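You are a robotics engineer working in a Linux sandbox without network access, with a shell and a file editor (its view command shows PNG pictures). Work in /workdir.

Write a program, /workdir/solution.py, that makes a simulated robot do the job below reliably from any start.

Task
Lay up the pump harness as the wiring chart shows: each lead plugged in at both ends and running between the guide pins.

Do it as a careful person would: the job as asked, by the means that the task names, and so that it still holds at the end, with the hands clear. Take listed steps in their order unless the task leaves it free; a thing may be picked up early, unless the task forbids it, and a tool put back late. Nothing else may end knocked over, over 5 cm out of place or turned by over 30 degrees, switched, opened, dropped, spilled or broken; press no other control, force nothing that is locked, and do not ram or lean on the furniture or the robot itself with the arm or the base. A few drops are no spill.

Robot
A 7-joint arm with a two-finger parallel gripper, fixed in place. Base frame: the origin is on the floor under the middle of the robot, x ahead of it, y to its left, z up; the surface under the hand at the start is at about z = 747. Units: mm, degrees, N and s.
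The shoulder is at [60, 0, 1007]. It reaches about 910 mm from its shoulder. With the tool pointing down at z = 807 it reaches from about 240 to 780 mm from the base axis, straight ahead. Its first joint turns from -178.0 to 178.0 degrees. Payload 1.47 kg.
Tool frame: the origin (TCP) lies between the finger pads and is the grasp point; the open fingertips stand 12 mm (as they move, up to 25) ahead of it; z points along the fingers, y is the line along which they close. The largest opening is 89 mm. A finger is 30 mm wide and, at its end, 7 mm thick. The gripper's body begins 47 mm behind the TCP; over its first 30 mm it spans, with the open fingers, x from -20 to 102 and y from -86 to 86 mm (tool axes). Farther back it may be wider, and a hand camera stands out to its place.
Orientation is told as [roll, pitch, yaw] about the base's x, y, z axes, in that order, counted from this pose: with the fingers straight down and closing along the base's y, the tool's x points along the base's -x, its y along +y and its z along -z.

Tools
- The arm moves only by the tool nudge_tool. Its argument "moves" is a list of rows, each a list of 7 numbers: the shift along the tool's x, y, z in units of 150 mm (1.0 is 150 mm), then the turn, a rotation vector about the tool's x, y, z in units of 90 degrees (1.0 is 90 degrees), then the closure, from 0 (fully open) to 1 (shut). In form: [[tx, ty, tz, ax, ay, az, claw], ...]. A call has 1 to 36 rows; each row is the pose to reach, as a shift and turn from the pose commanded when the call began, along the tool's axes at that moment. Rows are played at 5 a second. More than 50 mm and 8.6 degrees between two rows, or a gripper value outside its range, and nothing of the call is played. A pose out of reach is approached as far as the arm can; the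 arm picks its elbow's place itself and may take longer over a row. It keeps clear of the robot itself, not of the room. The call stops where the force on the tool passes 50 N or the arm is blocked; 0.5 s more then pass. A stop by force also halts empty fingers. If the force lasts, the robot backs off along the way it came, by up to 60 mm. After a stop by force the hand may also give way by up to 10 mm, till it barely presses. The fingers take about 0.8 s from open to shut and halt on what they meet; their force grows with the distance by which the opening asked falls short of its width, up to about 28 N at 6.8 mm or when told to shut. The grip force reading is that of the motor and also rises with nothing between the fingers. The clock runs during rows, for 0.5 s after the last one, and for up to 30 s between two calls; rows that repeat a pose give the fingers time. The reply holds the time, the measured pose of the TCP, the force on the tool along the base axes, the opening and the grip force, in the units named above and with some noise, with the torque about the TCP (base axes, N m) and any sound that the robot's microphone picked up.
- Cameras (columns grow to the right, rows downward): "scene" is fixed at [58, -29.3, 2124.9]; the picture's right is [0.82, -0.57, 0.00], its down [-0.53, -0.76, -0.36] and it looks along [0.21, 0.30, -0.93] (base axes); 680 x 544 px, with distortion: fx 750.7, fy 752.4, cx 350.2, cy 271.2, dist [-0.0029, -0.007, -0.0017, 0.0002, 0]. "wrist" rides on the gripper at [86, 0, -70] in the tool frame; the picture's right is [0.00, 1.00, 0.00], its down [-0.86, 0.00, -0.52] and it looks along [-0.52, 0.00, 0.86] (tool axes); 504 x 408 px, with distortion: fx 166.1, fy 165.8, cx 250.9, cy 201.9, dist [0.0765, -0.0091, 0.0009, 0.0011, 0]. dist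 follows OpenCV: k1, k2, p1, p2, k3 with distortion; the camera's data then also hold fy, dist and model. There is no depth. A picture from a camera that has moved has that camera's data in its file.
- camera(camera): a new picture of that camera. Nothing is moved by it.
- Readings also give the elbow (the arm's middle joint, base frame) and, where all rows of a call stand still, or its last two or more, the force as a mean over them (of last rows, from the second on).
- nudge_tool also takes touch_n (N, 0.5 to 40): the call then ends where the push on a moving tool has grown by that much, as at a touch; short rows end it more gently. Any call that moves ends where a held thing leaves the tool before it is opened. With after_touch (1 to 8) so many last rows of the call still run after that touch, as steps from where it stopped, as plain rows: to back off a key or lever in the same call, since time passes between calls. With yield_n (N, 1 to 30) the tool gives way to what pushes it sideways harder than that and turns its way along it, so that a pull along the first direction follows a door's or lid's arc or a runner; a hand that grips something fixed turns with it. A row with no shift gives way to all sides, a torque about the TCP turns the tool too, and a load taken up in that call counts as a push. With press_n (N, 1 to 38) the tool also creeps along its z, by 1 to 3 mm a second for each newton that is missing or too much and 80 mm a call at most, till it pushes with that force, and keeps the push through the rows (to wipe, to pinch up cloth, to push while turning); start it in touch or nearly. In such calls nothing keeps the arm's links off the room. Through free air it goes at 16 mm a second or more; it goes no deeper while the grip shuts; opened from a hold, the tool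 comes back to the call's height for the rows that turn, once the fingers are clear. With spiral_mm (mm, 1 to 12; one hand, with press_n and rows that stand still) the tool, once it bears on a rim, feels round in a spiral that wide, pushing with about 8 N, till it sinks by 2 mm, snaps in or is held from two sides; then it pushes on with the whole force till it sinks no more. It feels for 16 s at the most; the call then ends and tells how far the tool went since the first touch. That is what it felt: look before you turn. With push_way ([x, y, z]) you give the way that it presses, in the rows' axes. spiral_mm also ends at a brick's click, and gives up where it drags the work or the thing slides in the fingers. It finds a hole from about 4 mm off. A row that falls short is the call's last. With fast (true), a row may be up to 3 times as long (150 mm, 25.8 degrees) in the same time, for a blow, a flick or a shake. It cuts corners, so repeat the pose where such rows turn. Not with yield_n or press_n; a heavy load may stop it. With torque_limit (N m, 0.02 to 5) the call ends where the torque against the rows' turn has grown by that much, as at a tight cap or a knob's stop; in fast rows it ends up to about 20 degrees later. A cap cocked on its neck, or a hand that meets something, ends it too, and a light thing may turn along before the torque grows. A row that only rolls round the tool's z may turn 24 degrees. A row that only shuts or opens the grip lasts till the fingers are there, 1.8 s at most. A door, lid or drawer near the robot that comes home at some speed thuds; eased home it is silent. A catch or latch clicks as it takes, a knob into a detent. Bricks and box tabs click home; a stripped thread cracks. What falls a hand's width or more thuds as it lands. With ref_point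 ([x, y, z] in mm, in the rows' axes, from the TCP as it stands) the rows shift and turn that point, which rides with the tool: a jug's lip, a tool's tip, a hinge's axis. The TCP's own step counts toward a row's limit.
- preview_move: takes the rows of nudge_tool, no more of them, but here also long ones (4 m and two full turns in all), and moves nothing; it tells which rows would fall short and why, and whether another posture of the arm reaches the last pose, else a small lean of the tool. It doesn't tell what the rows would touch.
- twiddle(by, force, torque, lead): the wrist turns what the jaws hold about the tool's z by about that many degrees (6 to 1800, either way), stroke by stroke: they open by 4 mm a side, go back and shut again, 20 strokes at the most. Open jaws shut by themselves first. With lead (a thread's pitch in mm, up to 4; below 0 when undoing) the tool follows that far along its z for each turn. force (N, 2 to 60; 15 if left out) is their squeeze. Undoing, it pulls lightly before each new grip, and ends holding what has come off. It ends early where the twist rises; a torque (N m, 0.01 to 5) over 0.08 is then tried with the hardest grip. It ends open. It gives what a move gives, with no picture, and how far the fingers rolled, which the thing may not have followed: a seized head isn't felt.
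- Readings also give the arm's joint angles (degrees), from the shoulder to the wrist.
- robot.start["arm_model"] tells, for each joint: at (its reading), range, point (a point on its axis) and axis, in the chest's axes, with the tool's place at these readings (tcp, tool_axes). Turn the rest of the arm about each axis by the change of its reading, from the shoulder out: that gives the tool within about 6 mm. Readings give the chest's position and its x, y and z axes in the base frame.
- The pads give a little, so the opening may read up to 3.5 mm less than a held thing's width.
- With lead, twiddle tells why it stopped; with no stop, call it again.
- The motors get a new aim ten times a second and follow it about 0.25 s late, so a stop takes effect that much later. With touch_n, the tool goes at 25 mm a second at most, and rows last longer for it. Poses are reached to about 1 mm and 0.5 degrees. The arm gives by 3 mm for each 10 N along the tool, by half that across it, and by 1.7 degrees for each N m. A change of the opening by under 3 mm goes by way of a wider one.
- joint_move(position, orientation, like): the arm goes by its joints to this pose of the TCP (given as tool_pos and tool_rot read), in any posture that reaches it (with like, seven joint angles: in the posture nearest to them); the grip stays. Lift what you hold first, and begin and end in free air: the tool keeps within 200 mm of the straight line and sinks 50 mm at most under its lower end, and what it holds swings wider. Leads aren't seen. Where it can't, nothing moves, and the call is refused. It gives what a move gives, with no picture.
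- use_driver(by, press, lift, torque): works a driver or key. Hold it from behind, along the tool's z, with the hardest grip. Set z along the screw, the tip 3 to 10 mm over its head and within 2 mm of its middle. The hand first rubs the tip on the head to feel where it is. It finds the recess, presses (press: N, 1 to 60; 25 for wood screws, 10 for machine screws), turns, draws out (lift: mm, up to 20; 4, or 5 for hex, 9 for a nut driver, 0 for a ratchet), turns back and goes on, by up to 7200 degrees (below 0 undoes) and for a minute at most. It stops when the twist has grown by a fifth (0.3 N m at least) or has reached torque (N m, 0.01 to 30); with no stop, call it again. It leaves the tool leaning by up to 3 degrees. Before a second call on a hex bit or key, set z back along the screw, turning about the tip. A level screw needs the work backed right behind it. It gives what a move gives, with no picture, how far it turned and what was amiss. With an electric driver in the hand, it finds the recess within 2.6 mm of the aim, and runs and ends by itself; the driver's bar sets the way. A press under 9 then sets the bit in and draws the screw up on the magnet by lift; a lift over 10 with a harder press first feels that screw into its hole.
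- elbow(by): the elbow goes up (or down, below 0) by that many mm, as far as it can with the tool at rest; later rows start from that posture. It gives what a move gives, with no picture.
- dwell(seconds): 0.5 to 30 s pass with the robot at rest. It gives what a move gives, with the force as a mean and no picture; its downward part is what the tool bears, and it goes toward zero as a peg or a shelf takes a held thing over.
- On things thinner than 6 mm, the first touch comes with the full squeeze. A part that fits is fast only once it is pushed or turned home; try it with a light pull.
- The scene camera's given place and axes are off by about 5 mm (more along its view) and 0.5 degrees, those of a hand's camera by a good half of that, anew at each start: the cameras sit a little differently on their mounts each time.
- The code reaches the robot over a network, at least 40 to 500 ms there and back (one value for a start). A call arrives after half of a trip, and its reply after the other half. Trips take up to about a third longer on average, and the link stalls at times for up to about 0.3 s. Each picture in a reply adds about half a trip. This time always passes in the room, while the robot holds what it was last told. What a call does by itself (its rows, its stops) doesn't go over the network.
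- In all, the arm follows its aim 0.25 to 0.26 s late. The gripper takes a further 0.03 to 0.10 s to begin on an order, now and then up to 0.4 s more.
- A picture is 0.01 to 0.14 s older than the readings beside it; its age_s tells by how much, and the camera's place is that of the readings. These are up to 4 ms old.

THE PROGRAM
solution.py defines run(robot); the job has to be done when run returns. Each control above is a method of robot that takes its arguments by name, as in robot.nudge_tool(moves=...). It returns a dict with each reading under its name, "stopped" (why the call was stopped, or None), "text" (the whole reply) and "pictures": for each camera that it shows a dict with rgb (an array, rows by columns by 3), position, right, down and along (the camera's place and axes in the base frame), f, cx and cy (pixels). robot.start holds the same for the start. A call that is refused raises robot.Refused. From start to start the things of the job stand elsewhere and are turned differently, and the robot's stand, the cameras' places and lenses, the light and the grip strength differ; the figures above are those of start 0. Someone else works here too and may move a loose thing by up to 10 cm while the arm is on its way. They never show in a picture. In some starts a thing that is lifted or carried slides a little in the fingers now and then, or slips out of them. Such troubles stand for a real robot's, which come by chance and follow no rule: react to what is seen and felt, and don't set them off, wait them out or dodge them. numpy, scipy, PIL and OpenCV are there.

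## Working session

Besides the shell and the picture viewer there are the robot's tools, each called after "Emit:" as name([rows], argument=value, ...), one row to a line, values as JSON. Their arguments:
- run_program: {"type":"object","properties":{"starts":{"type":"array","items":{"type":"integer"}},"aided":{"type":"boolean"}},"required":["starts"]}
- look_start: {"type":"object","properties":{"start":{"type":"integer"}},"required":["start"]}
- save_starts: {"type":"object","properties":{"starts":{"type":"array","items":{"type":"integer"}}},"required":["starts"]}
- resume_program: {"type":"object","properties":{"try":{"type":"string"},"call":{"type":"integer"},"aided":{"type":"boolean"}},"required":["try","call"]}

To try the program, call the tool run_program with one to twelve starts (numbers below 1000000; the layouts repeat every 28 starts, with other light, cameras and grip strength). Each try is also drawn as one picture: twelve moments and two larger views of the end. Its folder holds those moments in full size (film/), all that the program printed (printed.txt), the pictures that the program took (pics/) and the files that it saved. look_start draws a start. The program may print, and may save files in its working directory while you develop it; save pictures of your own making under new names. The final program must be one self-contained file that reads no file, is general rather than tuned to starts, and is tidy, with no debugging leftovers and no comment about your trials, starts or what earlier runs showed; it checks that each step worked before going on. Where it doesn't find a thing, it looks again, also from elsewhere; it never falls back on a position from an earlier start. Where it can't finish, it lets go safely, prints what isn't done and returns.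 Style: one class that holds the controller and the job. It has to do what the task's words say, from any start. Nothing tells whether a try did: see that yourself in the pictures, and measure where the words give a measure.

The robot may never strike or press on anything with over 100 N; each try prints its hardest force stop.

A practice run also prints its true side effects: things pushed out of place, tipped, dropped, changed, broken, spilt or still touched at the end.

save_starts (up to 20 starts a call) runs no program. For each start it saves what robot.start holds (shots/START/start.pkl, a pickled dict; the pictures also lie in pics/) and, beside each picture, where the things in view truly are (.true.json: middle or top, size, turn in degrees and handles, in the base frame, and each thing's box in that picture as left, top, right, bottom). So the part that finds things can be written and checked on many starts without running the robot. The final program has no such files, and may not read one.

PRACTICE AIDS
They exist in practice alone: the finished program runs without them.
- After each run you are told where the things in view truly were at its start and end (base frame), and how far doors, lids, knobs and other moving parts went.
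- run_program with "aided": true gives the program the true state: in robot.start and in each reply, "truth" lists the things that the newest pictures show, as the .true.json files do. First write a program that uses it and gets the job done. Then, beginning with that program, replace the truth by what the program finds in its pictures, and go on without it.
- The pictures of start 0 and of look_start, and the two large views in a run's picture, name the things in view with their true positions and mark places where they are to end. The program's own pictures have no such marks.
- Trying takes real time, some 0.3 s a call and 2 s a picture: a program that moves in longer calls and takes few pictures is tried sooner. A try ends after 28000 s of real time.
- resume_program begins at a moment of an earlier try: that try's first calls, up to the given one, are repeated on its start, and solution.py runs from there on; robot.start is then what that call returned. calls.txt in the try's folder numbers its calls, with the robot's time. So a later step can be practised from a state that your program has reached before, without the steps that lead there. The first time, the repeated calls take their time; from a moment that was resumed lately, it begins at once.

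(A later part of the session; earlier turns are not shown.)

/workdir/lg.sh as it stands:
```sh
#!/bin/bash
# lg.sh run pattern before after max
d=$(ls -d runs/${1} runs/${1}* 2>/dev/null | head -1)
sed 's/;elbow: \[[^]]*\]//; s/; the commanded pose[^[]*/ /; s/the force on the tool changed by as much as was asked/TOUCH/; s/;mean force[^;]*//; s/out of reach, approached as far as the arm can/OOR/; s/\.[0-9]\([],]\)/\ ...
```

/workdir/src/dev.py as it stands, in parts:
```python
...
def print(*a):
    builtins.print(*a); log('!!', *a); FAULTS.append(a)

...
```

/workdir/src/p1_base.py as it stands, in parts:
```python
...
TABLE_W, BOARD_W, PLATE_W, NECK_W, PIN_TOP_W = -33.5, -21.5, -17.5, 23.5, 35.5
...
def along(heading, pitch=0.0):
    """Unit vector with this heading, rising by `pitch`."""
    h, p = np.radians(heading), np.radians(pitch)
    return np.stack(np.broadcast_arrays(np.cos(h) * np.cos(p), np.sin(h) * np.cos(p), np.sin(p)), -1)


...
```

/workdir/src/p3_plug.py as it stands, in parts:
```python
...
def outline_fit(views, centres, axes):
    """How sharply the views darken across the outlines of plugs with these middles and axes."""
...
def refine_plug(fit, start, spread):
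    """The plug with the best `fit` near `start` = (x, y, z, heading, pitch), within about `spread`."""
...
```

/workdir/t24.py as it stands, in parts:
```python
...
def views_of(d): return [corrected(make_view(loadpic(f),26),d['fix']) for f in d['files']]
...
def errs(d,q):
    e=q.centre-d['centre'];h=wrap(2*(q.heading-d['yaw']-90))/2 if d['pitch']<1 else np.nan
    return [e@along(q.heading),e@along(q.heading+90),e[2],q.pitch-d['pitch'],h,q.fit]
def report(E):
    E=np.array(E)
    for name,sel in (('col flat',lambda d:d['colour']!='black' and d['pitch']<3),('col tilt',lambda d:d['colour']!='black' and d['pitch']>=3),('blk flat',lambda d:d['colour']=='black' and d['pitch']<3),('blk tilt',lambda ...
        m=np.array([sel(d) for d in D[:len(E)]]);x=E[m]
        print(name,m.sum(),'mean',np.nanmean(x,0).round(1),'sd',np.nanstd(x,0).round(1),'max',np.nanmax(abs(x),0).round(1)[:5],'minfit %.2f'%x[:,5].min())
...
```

View /workdir/v/a.png

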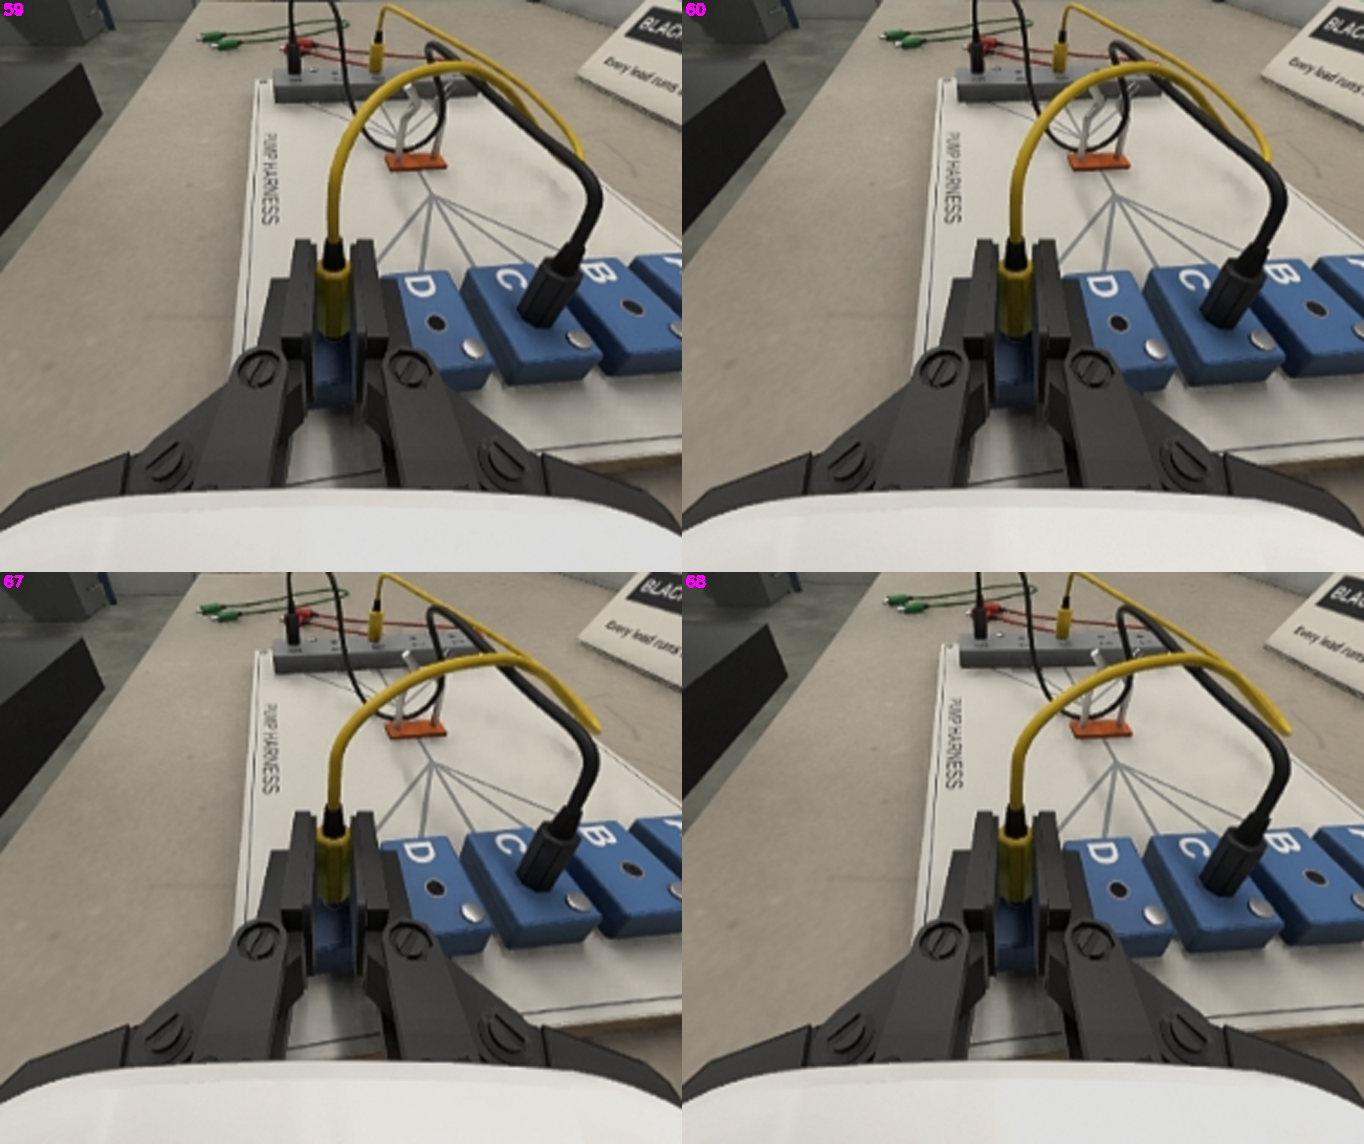

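```bash
cd /workdir; W=200 ./lg.sh 029_start36 'press_n' 2 3 12 | cut -c1-200 | head -90; for r in runs/029_* runs/028_*; do echo $r; grep -h "press_n" $r/log.txt | sed -E 's/.*op: ([0-9.]+);(the tool went since the first touch: )?(\[[^]]*\])?.*/\3/' | tr '\n' ' '; echo; grep -h "press_n" $r/log.txt | grep -c snap; done
```

```text
  . 67 134s 13 {'touch_n': 5.0} P: [472 -206 810];F: [0 1 -0];op: 11.7 [-46 61 -8 79 55 117 -152]
  . 68 135s 1 {'touch_n': 5.0} P: [472 -205 808];F: [-0 -0 0];op: 11.7 [-46 61 -8 79 54 117 -153]
  . 69 139s 3 {'press_n': 20} P: [472 -206 791];F: [-0 -0 -0];op: 11.7;the tool went since the first touch: [0 -0 -7];heard: snap;stopped in row 3: it sank and bears again or is held from two sides [-
  . 70 141s 2  P: [472 -205 791];F: [-0 -0 -0];op: 16.0 [-47 64 -7 76 54 117 -154]
  . 71 142s 2  P: [472 -205 791];F: [-0 0 -0];op: 11.9 [-47 64 -7 76 54 117 -154]
  . 72 144s 8 {'touch_n': 20} P: [472 -206 791];F: [-4 1 17];op: 11.9 [-47 64 -7 76 54 117 -154]
--
  . 98 191s 13 {'touch_n': 5.0} P: [397 101 811];F: [-0 0 0];op: 11.9 [35 44 16 113 -54 109 168]
  . 99 192s 1 {'touch_n': 5.0} P: [397 104 807];F: [-0 -1 0];op: 11.9 [35 45 16 112 -53 108 168]
  . 100 196s 3 {'press_n': 20} P: [397 103 792];F: [-0 -0 1];op: 11.9;the tool went since the first touch: [0 0 -7];heard: snap;stopped in row 3: it sank and bears again or is held from two sides [37 
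  . 101 197s 2  P: [397 103 792];F: [0 0 0];op: 16.1 [36 50 14 109 -53 110 169]
  . 102 198s 2  P: [397 103 792];F: [0 -0 0];op: 11.8 [36 50 14 109 -53 110 169]
  . 103 201s 8 {'touch_n': 20} P: [397 103 792];F: [0 -0 1];op: 11.8;stopped in row 8: TOUCH [37 50 14 108 -53 110 169]
--
  . 203 392s 13 {'touch_n': 5.0} P: [471 105 810];F: [-1 0 0];op: 12.0 [39 49 5 101 -56 106 158]
  . 204 393s 1 {'touch_n': 5.0} P: [473 104 808];F: [-0 0 0];op: 12.0 [39 50 5 100 -56 106 158]
  . 205 397s 3 {'press_n': 20} P: [473 103 791];F: [0 0 0];op: 12.0;the tool went since the first touch: [-0 0 -6];heard: snap;stopped in row 3: it sank and bears again or is held from two sides [40 5
  . 206 399s 2  P: [473 102 791];F: [0 0 -0];op: 15.9 [40 53 4 98 -56 106 159]
  . 207 400s 2  P: [473 102 791];F: [-0 0 0];op: 11.9 [40 53 4 98 -56 106 159]
  . 208 403s 8 {'touch_n': 20} P: [473 102 791];F: [-1 -0 1];op: 11.9;stopped in row 8: TOUCH [40 53 4 98 -56 106 159]
--
  . 234 449s 13 {'touch_n': 5.0} P: [397 -204 810];F: [-0 -0 0];op: 12.5 [-54 53 -4 92 44 113 -159]
  . 235 450s 1 {'touch_n': 5.0} P: [395 -203 807];F: [-0 -0 0];op: 12.5 [-54 54 -4 93 44 113 -160]
  . 236 464s 3 {'press_n': 20} P: [396 -198 795];F: [-0 -0 0];op: 11.9;the tool went since the first touch: [0 5 -4];stopped in row 3: it sank and bears again or is held from two sides [-54 52 -4 96 4
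  . 237 466s 8 {'touch_n': 20} P: [396 -198 795];F: [-0 0 -0];op: 11.9;stopped in row 8: TOUCH [-54 52 -3 96 44 109 -161]
  . 239 469s 9  P: [394 -229 831];F: [0 0 -0];op: 11.9 [-57 54 -3 87 43 117 -157]
  . 240 472s 11 {'touch_n': 5.0} P: [396 -204 811];F: [-0 -0 -0];op: 11.9 [-56 53 -2 93 43 112 -158]
  . 241 473s 1 {'touch_n': 5.0} P: [396 -204 807];F: [0 0 0];op: 11.9 [-56 53 -2 93 43 112 -159]
  . 242 486s 3 {'press_n': 20} P: [396 -198 795];F: [0 1 1];op: 11.9;the tool went since the first touch: [0 6 -5];stopped in row 3: it sank and bears again or is held from two sides [-56 52 -1 96 43 
  . 243 489s 8 {'touch_n': 20} P: [396 -198 795];F: [-1 0 1];op: 11.9;stopped in row 8: TOUCH [-56 52 -1 96 43 108 -161]
  . 245 492s 9  P: [393 -230 833];F: [-0 -0 -0];op: 11.9 [-59 53 -1 88 42 116 -155]
LAYOUT False
--
  . 274 548s 13 {'touch_n': 5.0} P: [396 -202 809];F: [0 0 -0];op: 12.0 [-51 53 -7 92 46 114 -161]
  . 275 549s 1 {'touch_n': 5.0} P: [395 -203 808];F: [0 0 -0];op: 12.0 [-51 53 -8 93 46 114 -161]
  . 276 568s 3 {'press_n': 20} P: [396 -200 796];F: [1 -1 5];op: 12.0;the tool went since the first touch: [0 2 -1] [-52 53 -6 95 46 110 -161]
  . 277 570s 8 {'touch_n': 20} P: [396 -200 795];F: [-4 1 25];op: 12.0 [-52 53 -6 95 45 110 -161]
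  . 279 573s 9  P: [393 -227 829];F: [0 1 -0];op: 12.0 [-55 54 -5 87 44 118 -158]
  . 280 576s 11 {'touch_n': 5.0} P: [395 -201 810];F: [0 0 -0];op: 12.0 [-54 53 -5 93 44 113 -160]
  . 281 576s 1 {'touch_n': 5.0} P: [396 -201 807];F: [0 0 -0];op: 12.0 [-53 53 -5 93 44 113 -160]
  . 282 590s 3 {'press_n': 20} P: [396 -200 794];F: [-0 -0 0];op: 12.0;the tool went since the first touch: [-1 1 -3];stopped in row 3: it sank and bears again or is held from two sides [-54 52 -4 95 
  . 283 593s 8 {'touch_n': 20} P: [396 -200 794];F: [-2 1 1];op: 12.0;stopped in row 8: TOUCH [-54 52 -4 95 44 108 -162]
  . 285 596s 9  P: [393 -227 833];F: [0 0 0];op: 12.0 [-57 53 -3 89 43 116 -157]
LAYOUT False
--
  . 314 652s 13 {'touch_n': 5.0} P: [396 -201 810];F: [-0 0 0];op: 12.1 [-50 53 -8 93 46 115 -161]
  . 315 653s 1 {'touch_n': 5.0} P: [397 -203 807];F: [-1 1 -0];op: 12.1 [-50 54 -8 92 46 115 -161]
  . 316 665s 3 {'press_n': 20} P: [397 -201 791];F: [-0 0 1];op: 12.1;the tool went since the first touch: [0 1 -6];heard: snap;stopped in row 3: it sank and bears again or is held from two sides [-50
  . 317 666s 2  P: [397 -201 791];F: [-0 0 0];op: 16.0 [-50 52 -8 95 46 109 -161]
  . 318 667s 2  P: [397 -201 791];F: [0 0 -0];op: 11.9 [-50 52 -8 95 46 109 -161]
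  . 319 670s 8 {'touch_n': 20} P: [397 -201 791];F: [-0 -0 1];op: 11.9;stopped in row 8: TOUCH [-50 52 -8 95 46 109 -161]
--
  . 416 854s 13 {'touch_n': 5.0} P: [510 104 810];F: [0 0 0];op: 12.0 [27 55 18 93 -67 114 157]
  . 417 855s 1 {'touch_n': 5.0} P: [511 105 807];F: [-0 0 0];op: 12.0 [27 55 18 93 -67 113 157]
  . 418 859s 3 {'press_n': 20} P: [511 105 792];F: [-0 -0 0];op: 12.0;the tool went since the first touch: [0 0 -6];heard: snap;stopped in row 3: it sank and bears again or is held from two sides [28 
  . 419 860s 2  P: [511 105 792];F: [0 -0 0];op: 16.3 [28 58 17 90 -66 114 157]
  . 420 862s 2  P: [511 105 792];F: [0 0 0];op: 11.9 [28 58 17 90 -66 114 157]
  . 421 864s 8 {'touch_n': 20} P: [511 105 792];F: [-5 -0 17];op: 11.9 [28 59 16 89 -66 114 157]
--
  . 447 912s 13 {'touch_n': 5.0} P: [548 -203 811];F: [-0 -0 -0];op: 12.0 [-54 71 12 62 48 110 -137]
  . 448 912s 1 {'touch_n': 5.0} P: [548 -203 807];F: [0 -0 0];op: 12.0 [-53 71 12 61 48 111 -137]
  . 449 916s 3 {'press_n': 20} P: [549 -203 792];F: [-0 0 0];op: 12.0;the tool went since the first touch: [0 -0 -7];heard: snap;stopped in row 3: it sank and bears again or is held from two sides [-5
  . 450 918s 2  P: [549 -203 792];F: [0 0 0];op: 16.0 [-53 77 14 55 48 113 -136]
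  . 451 919s 2  P: [549 -203 792];F: [0 -0 0];op: 11.8 [-53 77 14 55 48 113 -136]
  . 452 921s 8 {'touch_n': 20} P: [549 -203 792];F: [-5 0 13];op: 11.8 [-53 78 14 54 48 114 -136]
--
  . 541 1101s 13 {'touch_n': 5.0} P: [432 -204 811];F: [-0 0 0];op: 12.2 [-42 58 -17 86 55 120 -160]
  . 542 1102s 1 {'touch_n': 5.0} P: [434 -205 808];F: [0 0 0];op: 12.2 [-42 59 -17 85 55 120 -160]
  . 543 1107s 3 {'press_n': 20} P: [435 -206 792];F: [0 0 0];op: 12.2;the tool went since the first touch: [0 -1 -7];heard: snap;stopped in row 3: it sank and bears again or is held from two sides [-4
  . 544 1108s 2  P: [435 -206 792];F: [0 -0 -0];op: 16.1 [-44 64 -15 80 55 122 -160]
  . 545 1109s 2  P: [435 -206 792];F: [0 0 0];op: 11.9 [-44 64 -15 80 55 122 -160]
  . 546 1111s 8 {'touch_n': 20} P: [434 -206 792];F: [-1 -1 -0];op: 11.9;stopped in row 6: TOUCH [-44 63 -15 81 55 122 -160]
--
  . 572 1157s 13 {'touch_n': 5.0} P: [547 102 808];F: [1 0 -0];op: 11.9 [46 57 -9 87 -54 100 146]
  . 573 1158s 1 {'touch_n': 5.0} P: [549 101 808];F: [-1 -0 -0];op: 11.9 [45 58 -10 86 -54 100 146]
  . 574 1162s 3 {'press_n': 20} P: [549 102 792];F: [-1 0 2];op: 11.9;the tool went since the first touch: [0 1 -7];heard: snap;stopped in row 3: it sank and bears again or is held from two sides [46 
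  . 575 1163s 2  P: [549 102 792];F: [0 -0 0];op: 16.0 [46 63 -10 82 -54 102 146]
  . 576 1165s 2  P: [549 102 792];F: [-0 0 -0];op: 12.1 [46 63 -10 82 -54 102 146]
  . 577 1167s 8 {'touch_n': 20} P: [549 102 792];F: [0 0 0];op: 12.1;stopped in row 8: TOUCH [46 63 -10 82 -54 102 146]
runs/029_start30
          
10
runs/029_start33
          
10
runs/029_start35
          
10
runs/029_start36
              
10
runs/028_start31
              
10
runs/028_start35
         
9
runs/028_start41
          
10
runs/028_start50
            
10
```

```bash
cd /workdir; grep -h "^PLUG" runs/029_start36/log.txt; cat src/p3_plug.py; cat t27.py
```

```text
PLUG black fit 0.67 at [-141.  275.  -27.] h -33 p -2 ERR along 0.3 side 0.4 z 0.9 head -1 tilt 90
PLUG black fit 0.62 at [-164.  238.  -26.] h -31 p 3 ERR along -0.5 side 0.2 z 1.4 head 1 tilt 90
PLUG black fit 0.90 at [-164.  238.  -27.] h -32 p -2 ERR along -0.2 side -0.1 z 1.0 head -0 tilt 90
PLUG black fit 0.62 at [-28. 231. -25.] h -102 p -22 ERR along 0.9 side -1.7 z -1.2 head 5 tilt 69
PLUG black fit 0.84 at [-26. 230. -22.] h -87 p 21 ERR along 1.4 side -0.3 z 1.4 head 20 tilt 69
PLUG yellow fit 0.82 at [-167. -260.  -27.] h -34 p 2 ERR along -1.1 side 0.3 z 1.1 head -3 tilt 90
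PLUG yellow fit 0.78 at [-188. -298.  -27.] h -30 p 0 ERR along -1.3 side 0.2 z 1.1 head -1 tilt 90
PLUG yellow fit 0.99 at [-167. -260.  -28.] h -31 p 6 ERR along -0.7 side -0.3 z -0.1 head 0 tilt 90
PLUG yellow fit 0.90 at [ -19. -246.  -22.] h 77 p 16 ERR along -0.7 side 0.3 z 2.1 head -15 tilt 73
PLUG yellow fit 0.99 at [ -20. -245.  -25.] h 78 p 25 ERR along -0.1 side 1.2 z -1.1 head -14 tilt 73
PLUG yellow fit 0.78 at [ -48. -251.  -22.] h 82 p 16 ERR along -0.4 side 0.5 z 2.7 head -2 tilt 76
PLUG yellow fit 0.99 at [ -50. -253.  -24.] h 84 p 15 ERR along -2.0 side 1.5 z 0.6 head -1 tilt 76
PLUG yellow fit 0.76 at [ -43. -253.  -18.] h 93 p 10 ERR along -1.7 side -0.9 z 5.2 head 6 tilt 69
PLUG yellow fit 0.99 at [ -45. -253.  -24.] h 88 p 21 ERR along -2.4 side 0.8 z 0.2 head 1 tilt 69
PLUG blue fit 0.95 at [ -35. -329.  -27.] h 59 p 4 ERR along -1.2 side 0.6 z 0.4 head -0 tilt 90
PLUG blue fit 0.92 at [ -98. -256.  -27.] h 31 p -3 ERR along -0.1 side 0.4 z 0.2 head -0 tilt 90
PLUG blue fit 0.97 at [ -99. -256.  -27.] h 31 p 0 ERR along -0.6 side 0.3 z 0.8 head -0 tilt 90
PLUG blue fit 0.92 at [  30. -227.  -22.] h 111 p 24 ERR along 0.3 side 0.3 z 1.4 head -8 tilt 71
PLUG blue fit 0.95 at [  29. -227.  -23.] h 112 p 20 ERR along 0.2 side 1.2 z 0.5 head -6 tilt 71
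PLUG red fit 0.99 at [-55. 329. -27.] h -23 p -6 ERR along -0.8 side -0.4 z 0.3 head -0 tilt 90
PLUG red fit 0.99 at [-79. 305. -27.] h -16 p -7 ERR along -1.0 side -0.5 z 0.6 head -1 tilt 90
PLUG red fit 0.99 at [-79. 304. -27.] h -16 p 0 ERR along -0.6 side -0.6 z 0.9 head -1 tilt 90
PLUG red fit 0.98 at [ 61. 228. -23.] h -101 p 28 ERR along 0.2 side -0.7 z 0.5 head 19 tilt 68
PLUG red fit 0.98 at [ 61. 227. -23.] h -101 p 23 ERR along 1.4 side -0.7 z 1.1 head 20 tilt 68
PLUG green fit 0.80 at [-157.  325.  -27.] h 33 p -1 ERR along -0.5 side 0.6 z 1.0 head -1 tilt 90
PLUG green fit 0.77 at [-182.  362.  -28.] h 32 p 0 ERR along -0.3 side 0.5 z -0.2 head -2 tilt 90
PLUG green fit 0.98 at [-157.  325.  -26.] h 33 p -0 ERR along -0.7 side 0.7 z 1.3 head -1 tilt 90
PLUG green fit 0.77 at [-64. 244. -24.] h -59 p 15 ERR along 0.2 side -0.3 z 1.9 head -8 tilt 80
PLUG green fit 0.96 at [-65. 244. -25.] h -62 p 11 ERR along -0.1 side -0.7 z 1.0 head -10 tilt 80
# ---------------------------------------------------------------- plugs

def plug_fit(views, colour, centres, axes):
    """How well plugs with these middles and axes (pin to cable) explain the views: 0 to 1 for each."""
    total, weight = 0, 0
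    for view in views:
        sight = centres - view.origin
        sight /= np.linalg.norm(sight, axis=1, keepdims=True)
        cos = abs((sight * axes).sum(1))
        side = np.cross(axes, sight)
        sin = np.linalg.norm(side, axis=1)
        side /= sin[:, None] + 1e-9
        forward = np.cross(sight, side)

        def look(image, stations, widths, rim=0.0, extra=0.0):
            """Mean of a map over points given along the plug's axis and across its outline."""
            s, t = grid(np.asarray(stations, float), np.asarray(widths, float)).reshape(-1, 2).T
            p = sin[:, None] * s + cos[:, None] * rim * np.sqrt(np.maximum(36 - t * t, 0)) + extra
            points = centres[:, None] + p[..., None] * forward[:, None] + t[:, None] * side[:, None]
            return sample(image, project(view, points)).mean(1)

        own = view.plastic[colour]
        body = look(own, [-10, -5, 0, 5, 10], [-4.5, -2, 2, 4.5])
        flanks = look(own, [-10, -5, 0, 5, 10], [-8.5, 8.5])
        pin_end = look(own, [-13], [-4, 4], -1, 1.5) - look(own, [-13], [-4.5, 0, 4.5], -1, -2)
        boot_end = look(own, [13], [-4.7, 4.7], 1, -1.5) - look(own, [13], [-5.5, 5.5], 1, 3)
        boot = look(view.dark, [17, 19, 21], [-1, 1]) * (1 if colour == "black" else 1 - look(own, [17, 19], [0]))
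        cable = look(own, [26, 29], [0]) - look(own, [-21, -26, -29], [0])
        ground = ramp(np.maximum(look(view.light, [-20, 0, 20], [-18]), look(view.light, [-20, 0, 20], [18])), -.8, -.45)
        shown = look(view.clear, [-20, 0, 25], [-8, 8]) > .99
        total += shown * ground * body * (.3 * (1 - flanks) + .2 * pin_end + .1 * boot_end + .25 * boot + .15 * cable)
        weight += shown
    return total / np.maximum(weight, .75 * len(views))


def outline_fit(views, centres, axes):
    """How sharply the views darken across the outlines of plugs with these middles and axes."""
    flanks = [(s, radius, angle, 0) for angle in (0, 180)
              for s, radius in [*((s, 6.3) for s in np.linspace(-11, 11, 7)), (16, 3.4), (19, 3.0), (22, 2.6)]]
    rims = [(-13, 6.3, angle, -1) for angle in (40, 60, 120, 140)] + [(13, 6.3, angle, 1) for angle in (-30, -150)]
    station, radius, angle, facing = np.transpose(flanks + rims)[..., None]
    total, axes = 0, axes[:, None]
    for view in views:
        sight = (centres - view.origin)[:, None]
        side = np.cross(axes, sight)
        side /= np.linalg.norm(side, axis=-1, keepdims=True)
        far = np.cross(side, axes) * np.sign((axes * sight).sum(-1, keepdims=True))
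        radial = np.cos(np.radians(angle)) * side + np.sin(np.radians(angle)) * far
        points = centres[:, None] + station * axes + radius * radial
        outward = 1.4 * np.where(facing, facing * axes, radial)
        outside, inside = (sample(view.pale, project(view, points + step)) for step in (outward, -outward))
        total += (outside - inside).mean(1) / len(views)
    return total


def refine_plug(fit, start, spread):
    """The plug with the best `fit` near `start` = (x, y, z, heading, pitch), within about `spread`."""
    best, spread = np.array(start, float), np.array(spread, float)
    for batch in np.random.default_rng(0).normal(size=(9, 300, 5)):
        trials = best + batch * spread
        elite = trials[np.argsort(-fit(trials[:, :3], along(trials[:, 3], trials[:, 4])))[:25]]
        best, spread = elite.mean(0), .8 * elite.std(0) + .25 * spread
    return SimpleNamespace(centre=best[:3], heading=wrap(best[3]), pitch=best[4],
                           fit=float(fit(best[None, :3], along(best[3], best[4])[None])[0]))


def gauge_plug(views, colour, rough):
    """A plug's pose from close views: its colour tells which end is which, its outline gives the measures."""
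    plugs = []
    for heading in (rough.heading, rough.heading + 180):
        plug = refine_plug(partial(plug_fit, views, colour), [*rough.centre, heading, 8], [3, 3, 3, 8, 14])
        exact = refine_plug(partial(outline_fit, views), [*plug.centre, plug.heading, plug.pitch], [1.2, 1.2, 2, 4, 8])
        plugs.append((plug.fit + exact.fit + min(exact.pitch + 5, 0) / 200, exact))
        exact.fit = plug.fit
    return max(plugs, key=lambda entry: entry[0])[1]


def spot_plugs(view, colour, z, near, reach):
    """Plugs of this colour lying at about height z within `reach` of a point, the likeliest first."""
    span = np.arange(-reach, reach + 1, 2.0)
    plane = grid(near[0] + span, near[1] + span, [z])[:, :, 0]
    flat = sample(view.plastic[colour], project(view, plane))
    thick = cv2.GaussianBlur(flat, (0, 0), 1.8) - cv2.GaussianBlur(flat, (0, 0), 8)
    peaks = (thick == ndimage.maximum_filter(thick, 3)) & (thick > .25)
    spots = plane[peaks][np.argsort(-thick[peaks])[:80]]
    if not len(spots):
        return []
    poses = grid(np.arange(len(spots)), np.arange(0, 360, 12), [-6, -3, 0, 3, 6]).reshape(-1, 3)
    axes = along(poses[:, 1])
    centres = spots[poses[:, 0]] + axes * poses[:, 2:]
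    fit = plug_fit([view], colour, centres, axes)
    plugs = []
    while len(plugs) < 5 and fit.max() > .25:
        k = fit.argmax()
        plugs.append(refine_plug(partial(plug_fit, [view], colour), [*centres[k], poses[k, 1], 0], [2, 2, 0, 7, 0]))
        offset = centres - centres[k]
        fit[np.hypot(offset @ axes[k] / 2.5, offset @ np.cross(axes[k], UP)) < 8] = 0
    return sorted(plugs, key=lambda plug: -plug.fit)


def find_plugs(views, colour, board, known=()):
    """Loose plugs of this colour on which the views agree, with those `known` already, the likeliest first."""
    table = board.origin[2] + TABLE_W
    found = list(known)
    for view in views:
        for seen in spot_plugs(view, colour, table + 6, view.origin, 330):
            rise, pitch = grid(np.arange(0, 70, 2.0), [0.0, 20, 40]).reshape(-1, 2).T
            ray = seen.centre - view.origin
            centres = seen.centre + np.outer(rise, ray / ray[2])
            fit = plug_fit(views, colour, centres, along(seen.heading, pitch)) - (rise + pitch) / 1000
            k = fit.argmax()
            if fit[k] > .3:
                start = [*centres[k], seen.heading, pitch[k]]
                found.append(refine_plug(partial(plug_fit, views, colour), start, [2, 2, 1, 8, 6]))
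    plugs = []
    for plug in sorted(found, key=lambda plug: -plug.fit):
        place = to_board(board, plug.centre)
        upright = place[2] > -8 and min(np.hypot(*(place - socket)[:2]) for socket in SOCKETS.values()) < 16
        if (plug.fit > .45 and place[0] < 190 and place[2] > ground(place) and not upright
                and all(np.linalg.norm(plug.centre - other.centre) > 15 for other in plugs)):
            plugs.append(plug)
    return plugs


def crowding(views, colour, centre, heading, scale=1.0):
    """How much of other leads lies where the fingers would come down beside a plug."""
    s, t = scale * grid(np.arange(-12, 23, 2.0), [-17.0, -14, -11, -8, 8, 11, 14, 17]).reshape(-1, 2).T
    points = centre + np.outer(s, along(heading)) + np.outer(t, along(heading + 90)) - 4 * UP
    return min(sum(sample(view.colour[other], project(view, points)).mean() for other in WIRING if other != colour)
               + 1 - sample(view.clear, project(view, points)).mean() for view in views)


from t24 import *
import warnings;warnings.simplefilter('ignore')
E=[]
for d in D:
    q=gauge_plug(views_of(d),d['colour'],d['plug']);e=errs(d,q);E.append(e)
    if abs(e[0])>1.8 or abs(e[1])>1.4 or abs(e[2])>1.8 or abs(e[3])>4.5 or abs(wrap(q.heading-d['old'].heading))>8 or e[5]<.55: print(d['run'],d['pic'],d['colour'],np.round(e,1),'true p',d['pitch'],'dh',round(wrap(q.heading-d['old'].heading)),'old',np.round(errs(d,d['old']),1))
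report(E)
```

```bash
cd /workdir; cat t24.py; cat t23.py | head -40; cat src/p1_base.py | sed -n 1,90p
```

```text
from dv import *
import sys
D=pickle.load(open('data/plugs.pkl','rb'))
def views_of(d): return [corrected(make_view(loadpic(f),26),d['fix']) for f in d['files']]
def old(views,colour,plug,board):
    fits=[]
    for heading in (plug.heading, plug.heading + 180):
        floor = board.origin[2] + ground(to_board(board, plug.centre - 18 * along(heading)))
        flat = refine_plug(views, colour, [*plug.centre, heading, 0], [3, 3, 0, 8, 0], floor)
        resting = refine_plug(views, colour, [*plug.centre, heading, plug.pitch], [3, 3, 0, 8, 14], floor)
        free = refine_plug(views, colour, [*plug.centre, heading, plug.pitch], [3, 3, 4, 8, 14])
        fits += [(flat.fit + .06, flat), (resting.fit + .03, resting), (free.fit, free)]
        best = max(fits, key=lambda entry: entry[0] + min(entry[1].pitch + 10, 0) / 200)[1]
        if best.fit > .78: break
    return best
def errs(d,q):
    e=q.centre-d['centre'];h=wrap(2*(q.heading-d['yaw']-90))/2 if d['pitch']<1 else np.nan
    return [e@along(q.heading),e@along(q.heading+90),e[2],q.pitch-d['pitch'],h,q.fit]
def report(E):
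    E=np.array(E)
    for name,sel in (('col flat',lambda d:d['colour']!='black' and d['pitch']<3),('col tilt',lambda d:d['colour']!='black' and d['pitch']>=3),('blk flat',lambda d:d['colour']=='black' and d['pitch']<3),('blk tilt',lambda d:d['colour']=='black' and d['pitch']>=3)):
        m=np.array([sel(d) for d in D[:len(E)]]);x=E[m]
        print(name,m.sum(),'mean',np.nanmean(x,0).round(1),'sd',np.nanstd(x,0).round(1),'max',np.nanmax(abs(x),0).round(1)[:5],'minfit %.2f'%x[:,5].min())
if __name__=='__main__':
    import warnings;warnings.simplefilter('ignore')
    for d in D: d['old']=old(views_of(d),d['colour'],d['plug'],d['board'])
    pickle.dump(D,open('data/plugs.pkl','wb'));report([errs(d,d['old']) for d in D])
"""dataset of plug close-ups with truth"""
from dv import *
D=[]
for f in sorted(glob.glob('runs/02[3-9]*/meas*.pkl')+glob.glob('runs/03*/meas*.pkl')):
    d=os.path.dirname(f)
    if not os.path.exists(d+'/pics'): d='data/'+os.path.basename(d)
    board,fix,colour,plug,n,pic,T=pickle.load(open(f,'rb'))
    fs=picfiles(d)
    if not T or len(fs)<pic: continue
    t=min(T,key=lambda t:np.linalg.norm(plug.centre-t['centre']))
    if np.linalg.norm(plug.centre-t['centre'])>15: continue
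    D.append(dict(run=os.path.basename(d),pic=pic,board=board,fix=fix,colour=colour,plug=plug,files=fs[pic-n:pic],centre=np.array(t['centre']),pitch=90-t.get('tilt',90),yaw=t.get('yaw')))
pickle.dump(D,open('data/plugs.pkl','wb'))
from collections import Counter
print(len(D),Counter(d['colour'] for d in D),Counter(d['run'] for d in D))
print(sorted((round(d['pitch']),round(to_board(d['board'],d['centre'])[2]+33.5,1)) for d in D if abs(d['pitch'])>1))
"""Lay up the pump harness: plug in five leads and lay each between the guide pins.

Lengths are in mm, angles in degrees.  Board coordinates have their origin at the
guide, level with the tops of the sockets: u runs toward sockets 1 and A, v toward
the numbered strip, w upward.
"""
import re
from collections import Counter, namedtuple
from contextlib import suppress
from functools import partial
from itertools import cycle
from types import SimpleNamespace

import cv2
import numpy as np
from scipy import ndimage, optimize, sparse
from scipy.sparse.csgraph import dijkstra
from scipy.spatial import cKDTree
from scipy.spatial.transform import Rotation

# The wiring chart: colour of the lead, and its two sockets.
WIRING = {"red": "1D", "blue": "2A", "yellow": "3E", "green": "4B", "black": "5C"}

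SOCKETS = {name: np.array([76.0 - 38 * i, v, 0.0])
           for names, v in (("12345", 135), ("ABCDE", -135)) for i, name in enumerate(names)}
SOCKET_Z = 773.0           # first guess at the height of the sockets; it is measured later
TABLE_W, BOARD_W, PLATE_W, NECK_W, PIN_TOP_W = -33.5, -21.5, -17.5, 23.5, 35.5
SEATED_W, BOOT_TOP_W = 12.0, 35.0          # the middle and the top of a plug that is fully home
LEAD_LENGTH = 450.0
PINS = np.array([(u, 0.0, w) for u in (-13, 13) for w in np.arange(PLATE_W, PIN_TOP_W + 3, 2)])
HUES = {"red": -1, "orange": -42, "yellow": -84, "green": -150, "blue": 125}

UP = np.array([0.0, 0.0, 1.0])
CAMERA = np.array([86.0, 0.0, -70.0])      # the hand camera, in the tool frame
TOOL_DOWN = np.diag([-1.0, 1.0, -1.0])     # the tool's axes at roll, pitch and yaw of zero
FINGERTIP = 25.0                           # how far the nearly shut fingertips lead the TCP


# ---------------------------------------------------------------- geometry

def unit(vector):
    return np.asarray(vector, float) / np.linalg.norm(vector)


def wrap(angle):
    return (angle + 180) % 360 - 180


def ramp(value, low, high):
    """0 at `low`, 1 at `high`, linear in between."""
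    return np.clip((value - low) / (high - low), 0, 1)


def along(heading, pitch=0.0):
    """Unit vector with this heading, rising by `pitch`."""
    h, p = np.radians(heading), np.radians(pitch)
    return np.stack(np.broadcast_arrays(np.cos(h) * np.cos(p), np.sin(h) * np.cos(p), np.sin(p)), -1)


def heading_of(vector):
    return float(np.degrees(np.arctan2(vector[1], vector[0])))


def pitch_of(vector):
    return float(np.degrees(np.arctan2(vector[2], np.hypot(vector[0], vector[1]))))


def turn(axis, angle):
    return Rotation.from_euler(axis, angle, degrees=True).as_matrix()


def to_base(board, points):
    return np.asarray(points, float) @ turn("z", board.yaw).T + board.origin


def to_board(board, points):
    return (np.asarray(points, float) - board.origin) @ turn("z", board.yaw)


def ground(points):
    """The height of what is built or lies under these board points: table, board or socket row."""
    u, v = abs(points[..., 0]), abs(points[..., 1])
    return np.where((u < 96) & (v > 108) & (v < 155), 0.0, np.where((u < 116) & (v < 176), BOARD_W, TABLE_W))


def grid(*axes):
    return np.stack(np.meshgrid(*axes, indexing="ij"), -1)


# ---------------------------------------------------------------- pictures
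```

```bash
cd /workdir; python3 t23.py; cat > t28.py <<'EOF'
from t24 import *
import warnings;warnings.simplefilter('ignore')
def gauge2(views,colour,rough,table,k,slack):
    def fit(centres,axes):
        lowest=centres[:,2]-np.maximum(13*abs(axes[:,2])+6*np.hypot(axes[:,0],axes[:,1]),23*axes[:,2]+2)
        return outline_fit(views,centres,axes)-k*np.maximum(table+slack-lowest,0)
    plugs = []
    for heading in (rough.heading, rough.heading + 180):
        plug = refine_plug(partial(plug_fit, views, colour), [*rough.centre, heading, 8], [3, 3, 3, 8, 14])
        exact = refine_plug(fit, [*plug.centre, plug.heading, plug.pitch], [1.2, 1.2, 2, 4, 8])
        plugs.append((plug.fit + exact.fit + min(exact.pitch + 5, 0) / 200, exact))
        exact.fit = plug.fit
    return max(plugs, key=lambda entry: entry[0])[1]
P=[(0,0),(.02,0)]
R={p:[] for p in P}
for d in D:
    V=views_of(d)
    for p in P:
        q=gauge2(V,d['colour'],d['plug'],d['board'].origin[2]+TABLE_W,*p);e=errs(d,q)
        perp=-(q.centre-d['centre'])@along(q.heading,q.pitch+90)
        pin=-((q.centre-23*along(q.heading,q.pitch))-(d['centre']-23*along(q.heading,d['pitch'])))@along(q.heading,q.pitch+90)
        R[p].append(e[:5]+[pin])
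for p in P:
    print(p);report(R[p]);E=np.array(R[p]);print('pitch err>3:',np.sort(E[abs(E[:,3])>3,3]).round(1),'pin sd',E[:,5].std().round(2),E[:,5].mean().round(2),np.sort(E[:,5])[[0,1,2,-3,-2,-1]].round(1))
EOF
time python3 t28.py
```

```text
260 Counter({'black': 70, 'red': 52, 'green': 49, 'yellow': 45, 'blue': 44}) Counter({'024_start6': 14, '028_start31': 14, '028_start35': 14, '025_start38': 13, '026_start29': 13, '026_start38': 13, '024_start1': 12, '025_start47': 12, '029_start36': 12, '024_start10': 11, '024_start16': 11, '028_start50': 11, '024_start19': 10, '024_start4': 10, '025_start29': 10, '025_start34': 10, '026_start46': 10, '028_start41': 10, '029_start30': 10, '029_start33': 10, '029_start35': 10, '026_start49': 7, '023_start1': 2, '023_start10': 2, '023_start16': 2, '023_start4': 2, '023_start44': 2, '023_start6': 2, '023_start47': 1})
[(-3, np.float64(10.1)), (-2, np.float64(38.7)), (2, np.float64(5.8)), (2, np.float64(5.9)), (2, np.float64(6.9)), (2, np.float64(7.1)), (3, np.float64(7.3)), (4, np.float64(7.1)), (5, np.float64(6.9)), (5, np.float64(7.0)), (5, np.float64(7.1)), (6, np.float64(6.8)), (6, np.float64(7.1)), (7, np.float64(7.7)), (7, np.float64(7.8)), (7, np.float64(8.1)), (8, np.float64(7.6)), (8, np.float64(7.6)), (8, np.float64(7.7)), (8, np.float64(7.9)), (8, np.float64(8.0)), (8, np.float64(8.1)), (9, np.float64(7.6)), (9, np.float64(8.0)), (10, np.float64(7.6)), (10, np.float64(7.7)), (10, np.float64(7.8)), (10, np.float64(7.9)), (10, np.float64(8.0)), (10, np.float64(8.1)), (10, np.float64(8.7)), (11, np.float64(7.7)), (11, np.float64(8.4)), (11, np.float64(8.6)), (12, np.float64(8.7)), (12, np.float64(8.7)), (12, np.float64(8.8)), (12, np.float64(8.9)), (12, np.float64(9.1)), (13, np.float64(8.7)), (13, np.float64(8.7)), (13,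 np.float64(8.7)), (13, np.float64(8.9)), (13, np.float64(9.0)), (13, np.float64(9.1)), (14, np.float64(8.6)), (14, np.float64(8.6)), (14, np.float64(8.7)), (14, np.float64(8.8)), (14, np.float64(8.9)), (14, np.float64(8.9)), (14, np.float64(8.9)), (14, np.float64(9.0)), (14, np.float64(9.0)), (14, np.float64(9.0)), (14, np.float64(9.0)), (14, np.float64(9.8)), (14, np.float64(10.0)), (15, np.float64(8.7)), (15, np.float64(9.0)), (15, np.float64(9.0)), (15, np.float64(9.4)), (15, np.float64(9.4)), (15, np.float64(9.7)), (15, np.float64(9.7)), (15, np.float64(9.7)), (15, np.float64(9.7)), (16, np.float64(8.9)), (16, np.float64(8.9)), (16, np.float64(9.0)), (16, np.float64(9.0)), (16, np.float64(9.1)), (16, np.float64(9.6)), (16, np.float64(9.9)), (16, np.float64(10.1)), (16, np.float64(10.3)), (17, np.float64(9.6)), (17, np.float64(9.6)), (17, np.float64(9.7)), (17, np.float64(9.7)), (17, np.float64(9.7)), (17, np.float64(9.7)), (17, np.float64(9.8)), (17, np.float64(9.8)), (17, np.float64(9.9)), (17, np.float64(10.1)), (17, np.float64(10.1)), (17, np.float64(10.1)), (17, np.float64(10.1)), (18, np.float64(9.6)), (18, np.float64(9.6)), (18, np.float64(9.7)), (18, np.float64(9.9)), (18, np.float64(9.9)), (18, np.float64(10.0)), (18, np.float64(10.0)), (18, np.float64(10.0)), (19, np.float64(9.6)), (19, np.float64(9.7)), (19, np.float64(9.8)), (19, np.float64(9.8)), (19, np.float64(9.9)), (19, np.float64(10.3)), (20, np.float64(9.6)), (20, np.float64(10.0)), (20, np.float64(10.0)), (20, np.float64(10.1)), (20, np.float64(10.1)), (20, np.float64(10.4)), (20, np.float64(11.3)), (21, np.float64(9.6)), (21, np.float64(9.7)), (21, np.float64(9.8)), (21, np.float64(9.8)), (21, np.float64(9.8)), (21, np.float64(9.9)), (21, np.float64(11.4)), (22, np.float64(9.8)), (22, np.float64(10.4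)), (22, np.float64(10.7)), (22, np.float64(10.7)), (22, np.float64(10.9)), (22, np.float64(11.3)), (23, np.float64(10.7)), (23, np.float64(10.9)), (23, np.float64(11.3)), (24, np.float64(10.6)), (24, np.float64(10.7)), (24, np.float64(10.9)), (24, np.float64(10.9)), (24, np.float64(11.3)), (24, np.float64(11.3)), (25, np.float64(11.3)), (26, np.float64(10.8)), (26, np.float64(11.7)), (26, np.float64(11.9)), (27, np.float64(11.6)), (27, np.float64(11.6)), (27, np.float64(12.3))]
(0, 0)
col flat 90 mean [-0.2 -0.1  0.8  0.2 -0.4 -0.7] sd [0.5 0.5 0.6 2.1 3.2 1.2] max [ 1.2  1.4  1.9 10.3 29. ] minfit -3.63
col tilt 100 mean [-0.4 -0.   0.5  0.9  nan -0.2] sd [0.7 0.6 0.6 1.3 nan 0.9] max [2.4 1.5 1.7 7.6 nan] minfit -2.07
blk flat 37 mean [-0.2 -0.   0.6  0.6  0.3 -0.4] sd [0.6 0.6 0.6 3.2 1.5 1.7] max [ 1.4  1.6  1.7 14.3  5.5] minfit -2.28
blk tilt 33 mean [ 0.1 -0.2  0.7  0.6  nan -0.4] sd [0.6 0.6 0.5 0.6 nan 0.4] max [1.4 1.1 1.6 1.9 nan] minfit -1.07
pitch err>3: [-10.3  -3.4  -3.2  -3.    3.2   3.5   3.5   3.5   3.6   3.8   3.9   4.2
   4.2   4.3   5.3   5.5   6.1   7.    7.1   7.3   7.6  14.3] pin sd 1.12 -0.42 [-3.6 -2.3 -2.2  4.1  4.2  6.5]
(0.02, 0)
col flat 90 mean [-0.2 -0.1  0.9 -0.3 -0.4 -1. ] sd [0.5 0.5 0.4 1.4 3.2 0.6] max [ 1.4  1.4  1.9 10.2 29. ] minfit -3.60
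col tilt 100 mean [-0.5 -0.   0.6  0.5  nan -0.5] sd [0.8 0.6 0.5 0.9 nan 0.6] max [2.4 1.5 1.7 2.5 nan] minfit -2.11
blk flat 37 mean [-0.1  0.1  0.9 -0.2  0.  -1. ] sd [0.6 0.6 0.4 1.7 0.9 0.7] max [1.3 1.  1.7 6.2 3.5] minfit -2.33
blk tilt 33 mean [ 0.1 -0.2  0.8  0.5  nan -0.5] sd [0.7 0.6 0.5 0.6 nan 0.4] max [1.4 1.1 1.7 1.8 nan] minfit -1.24
pitch err>3: [-10.2  -3.1   3.9   6.2] pin sd 0.67 -0.73 [-3.6 -2.3 -2.2  1.   1.1  1.2]
real	3m2.908s
user	2m56.503s
sys	0m0.678s
```

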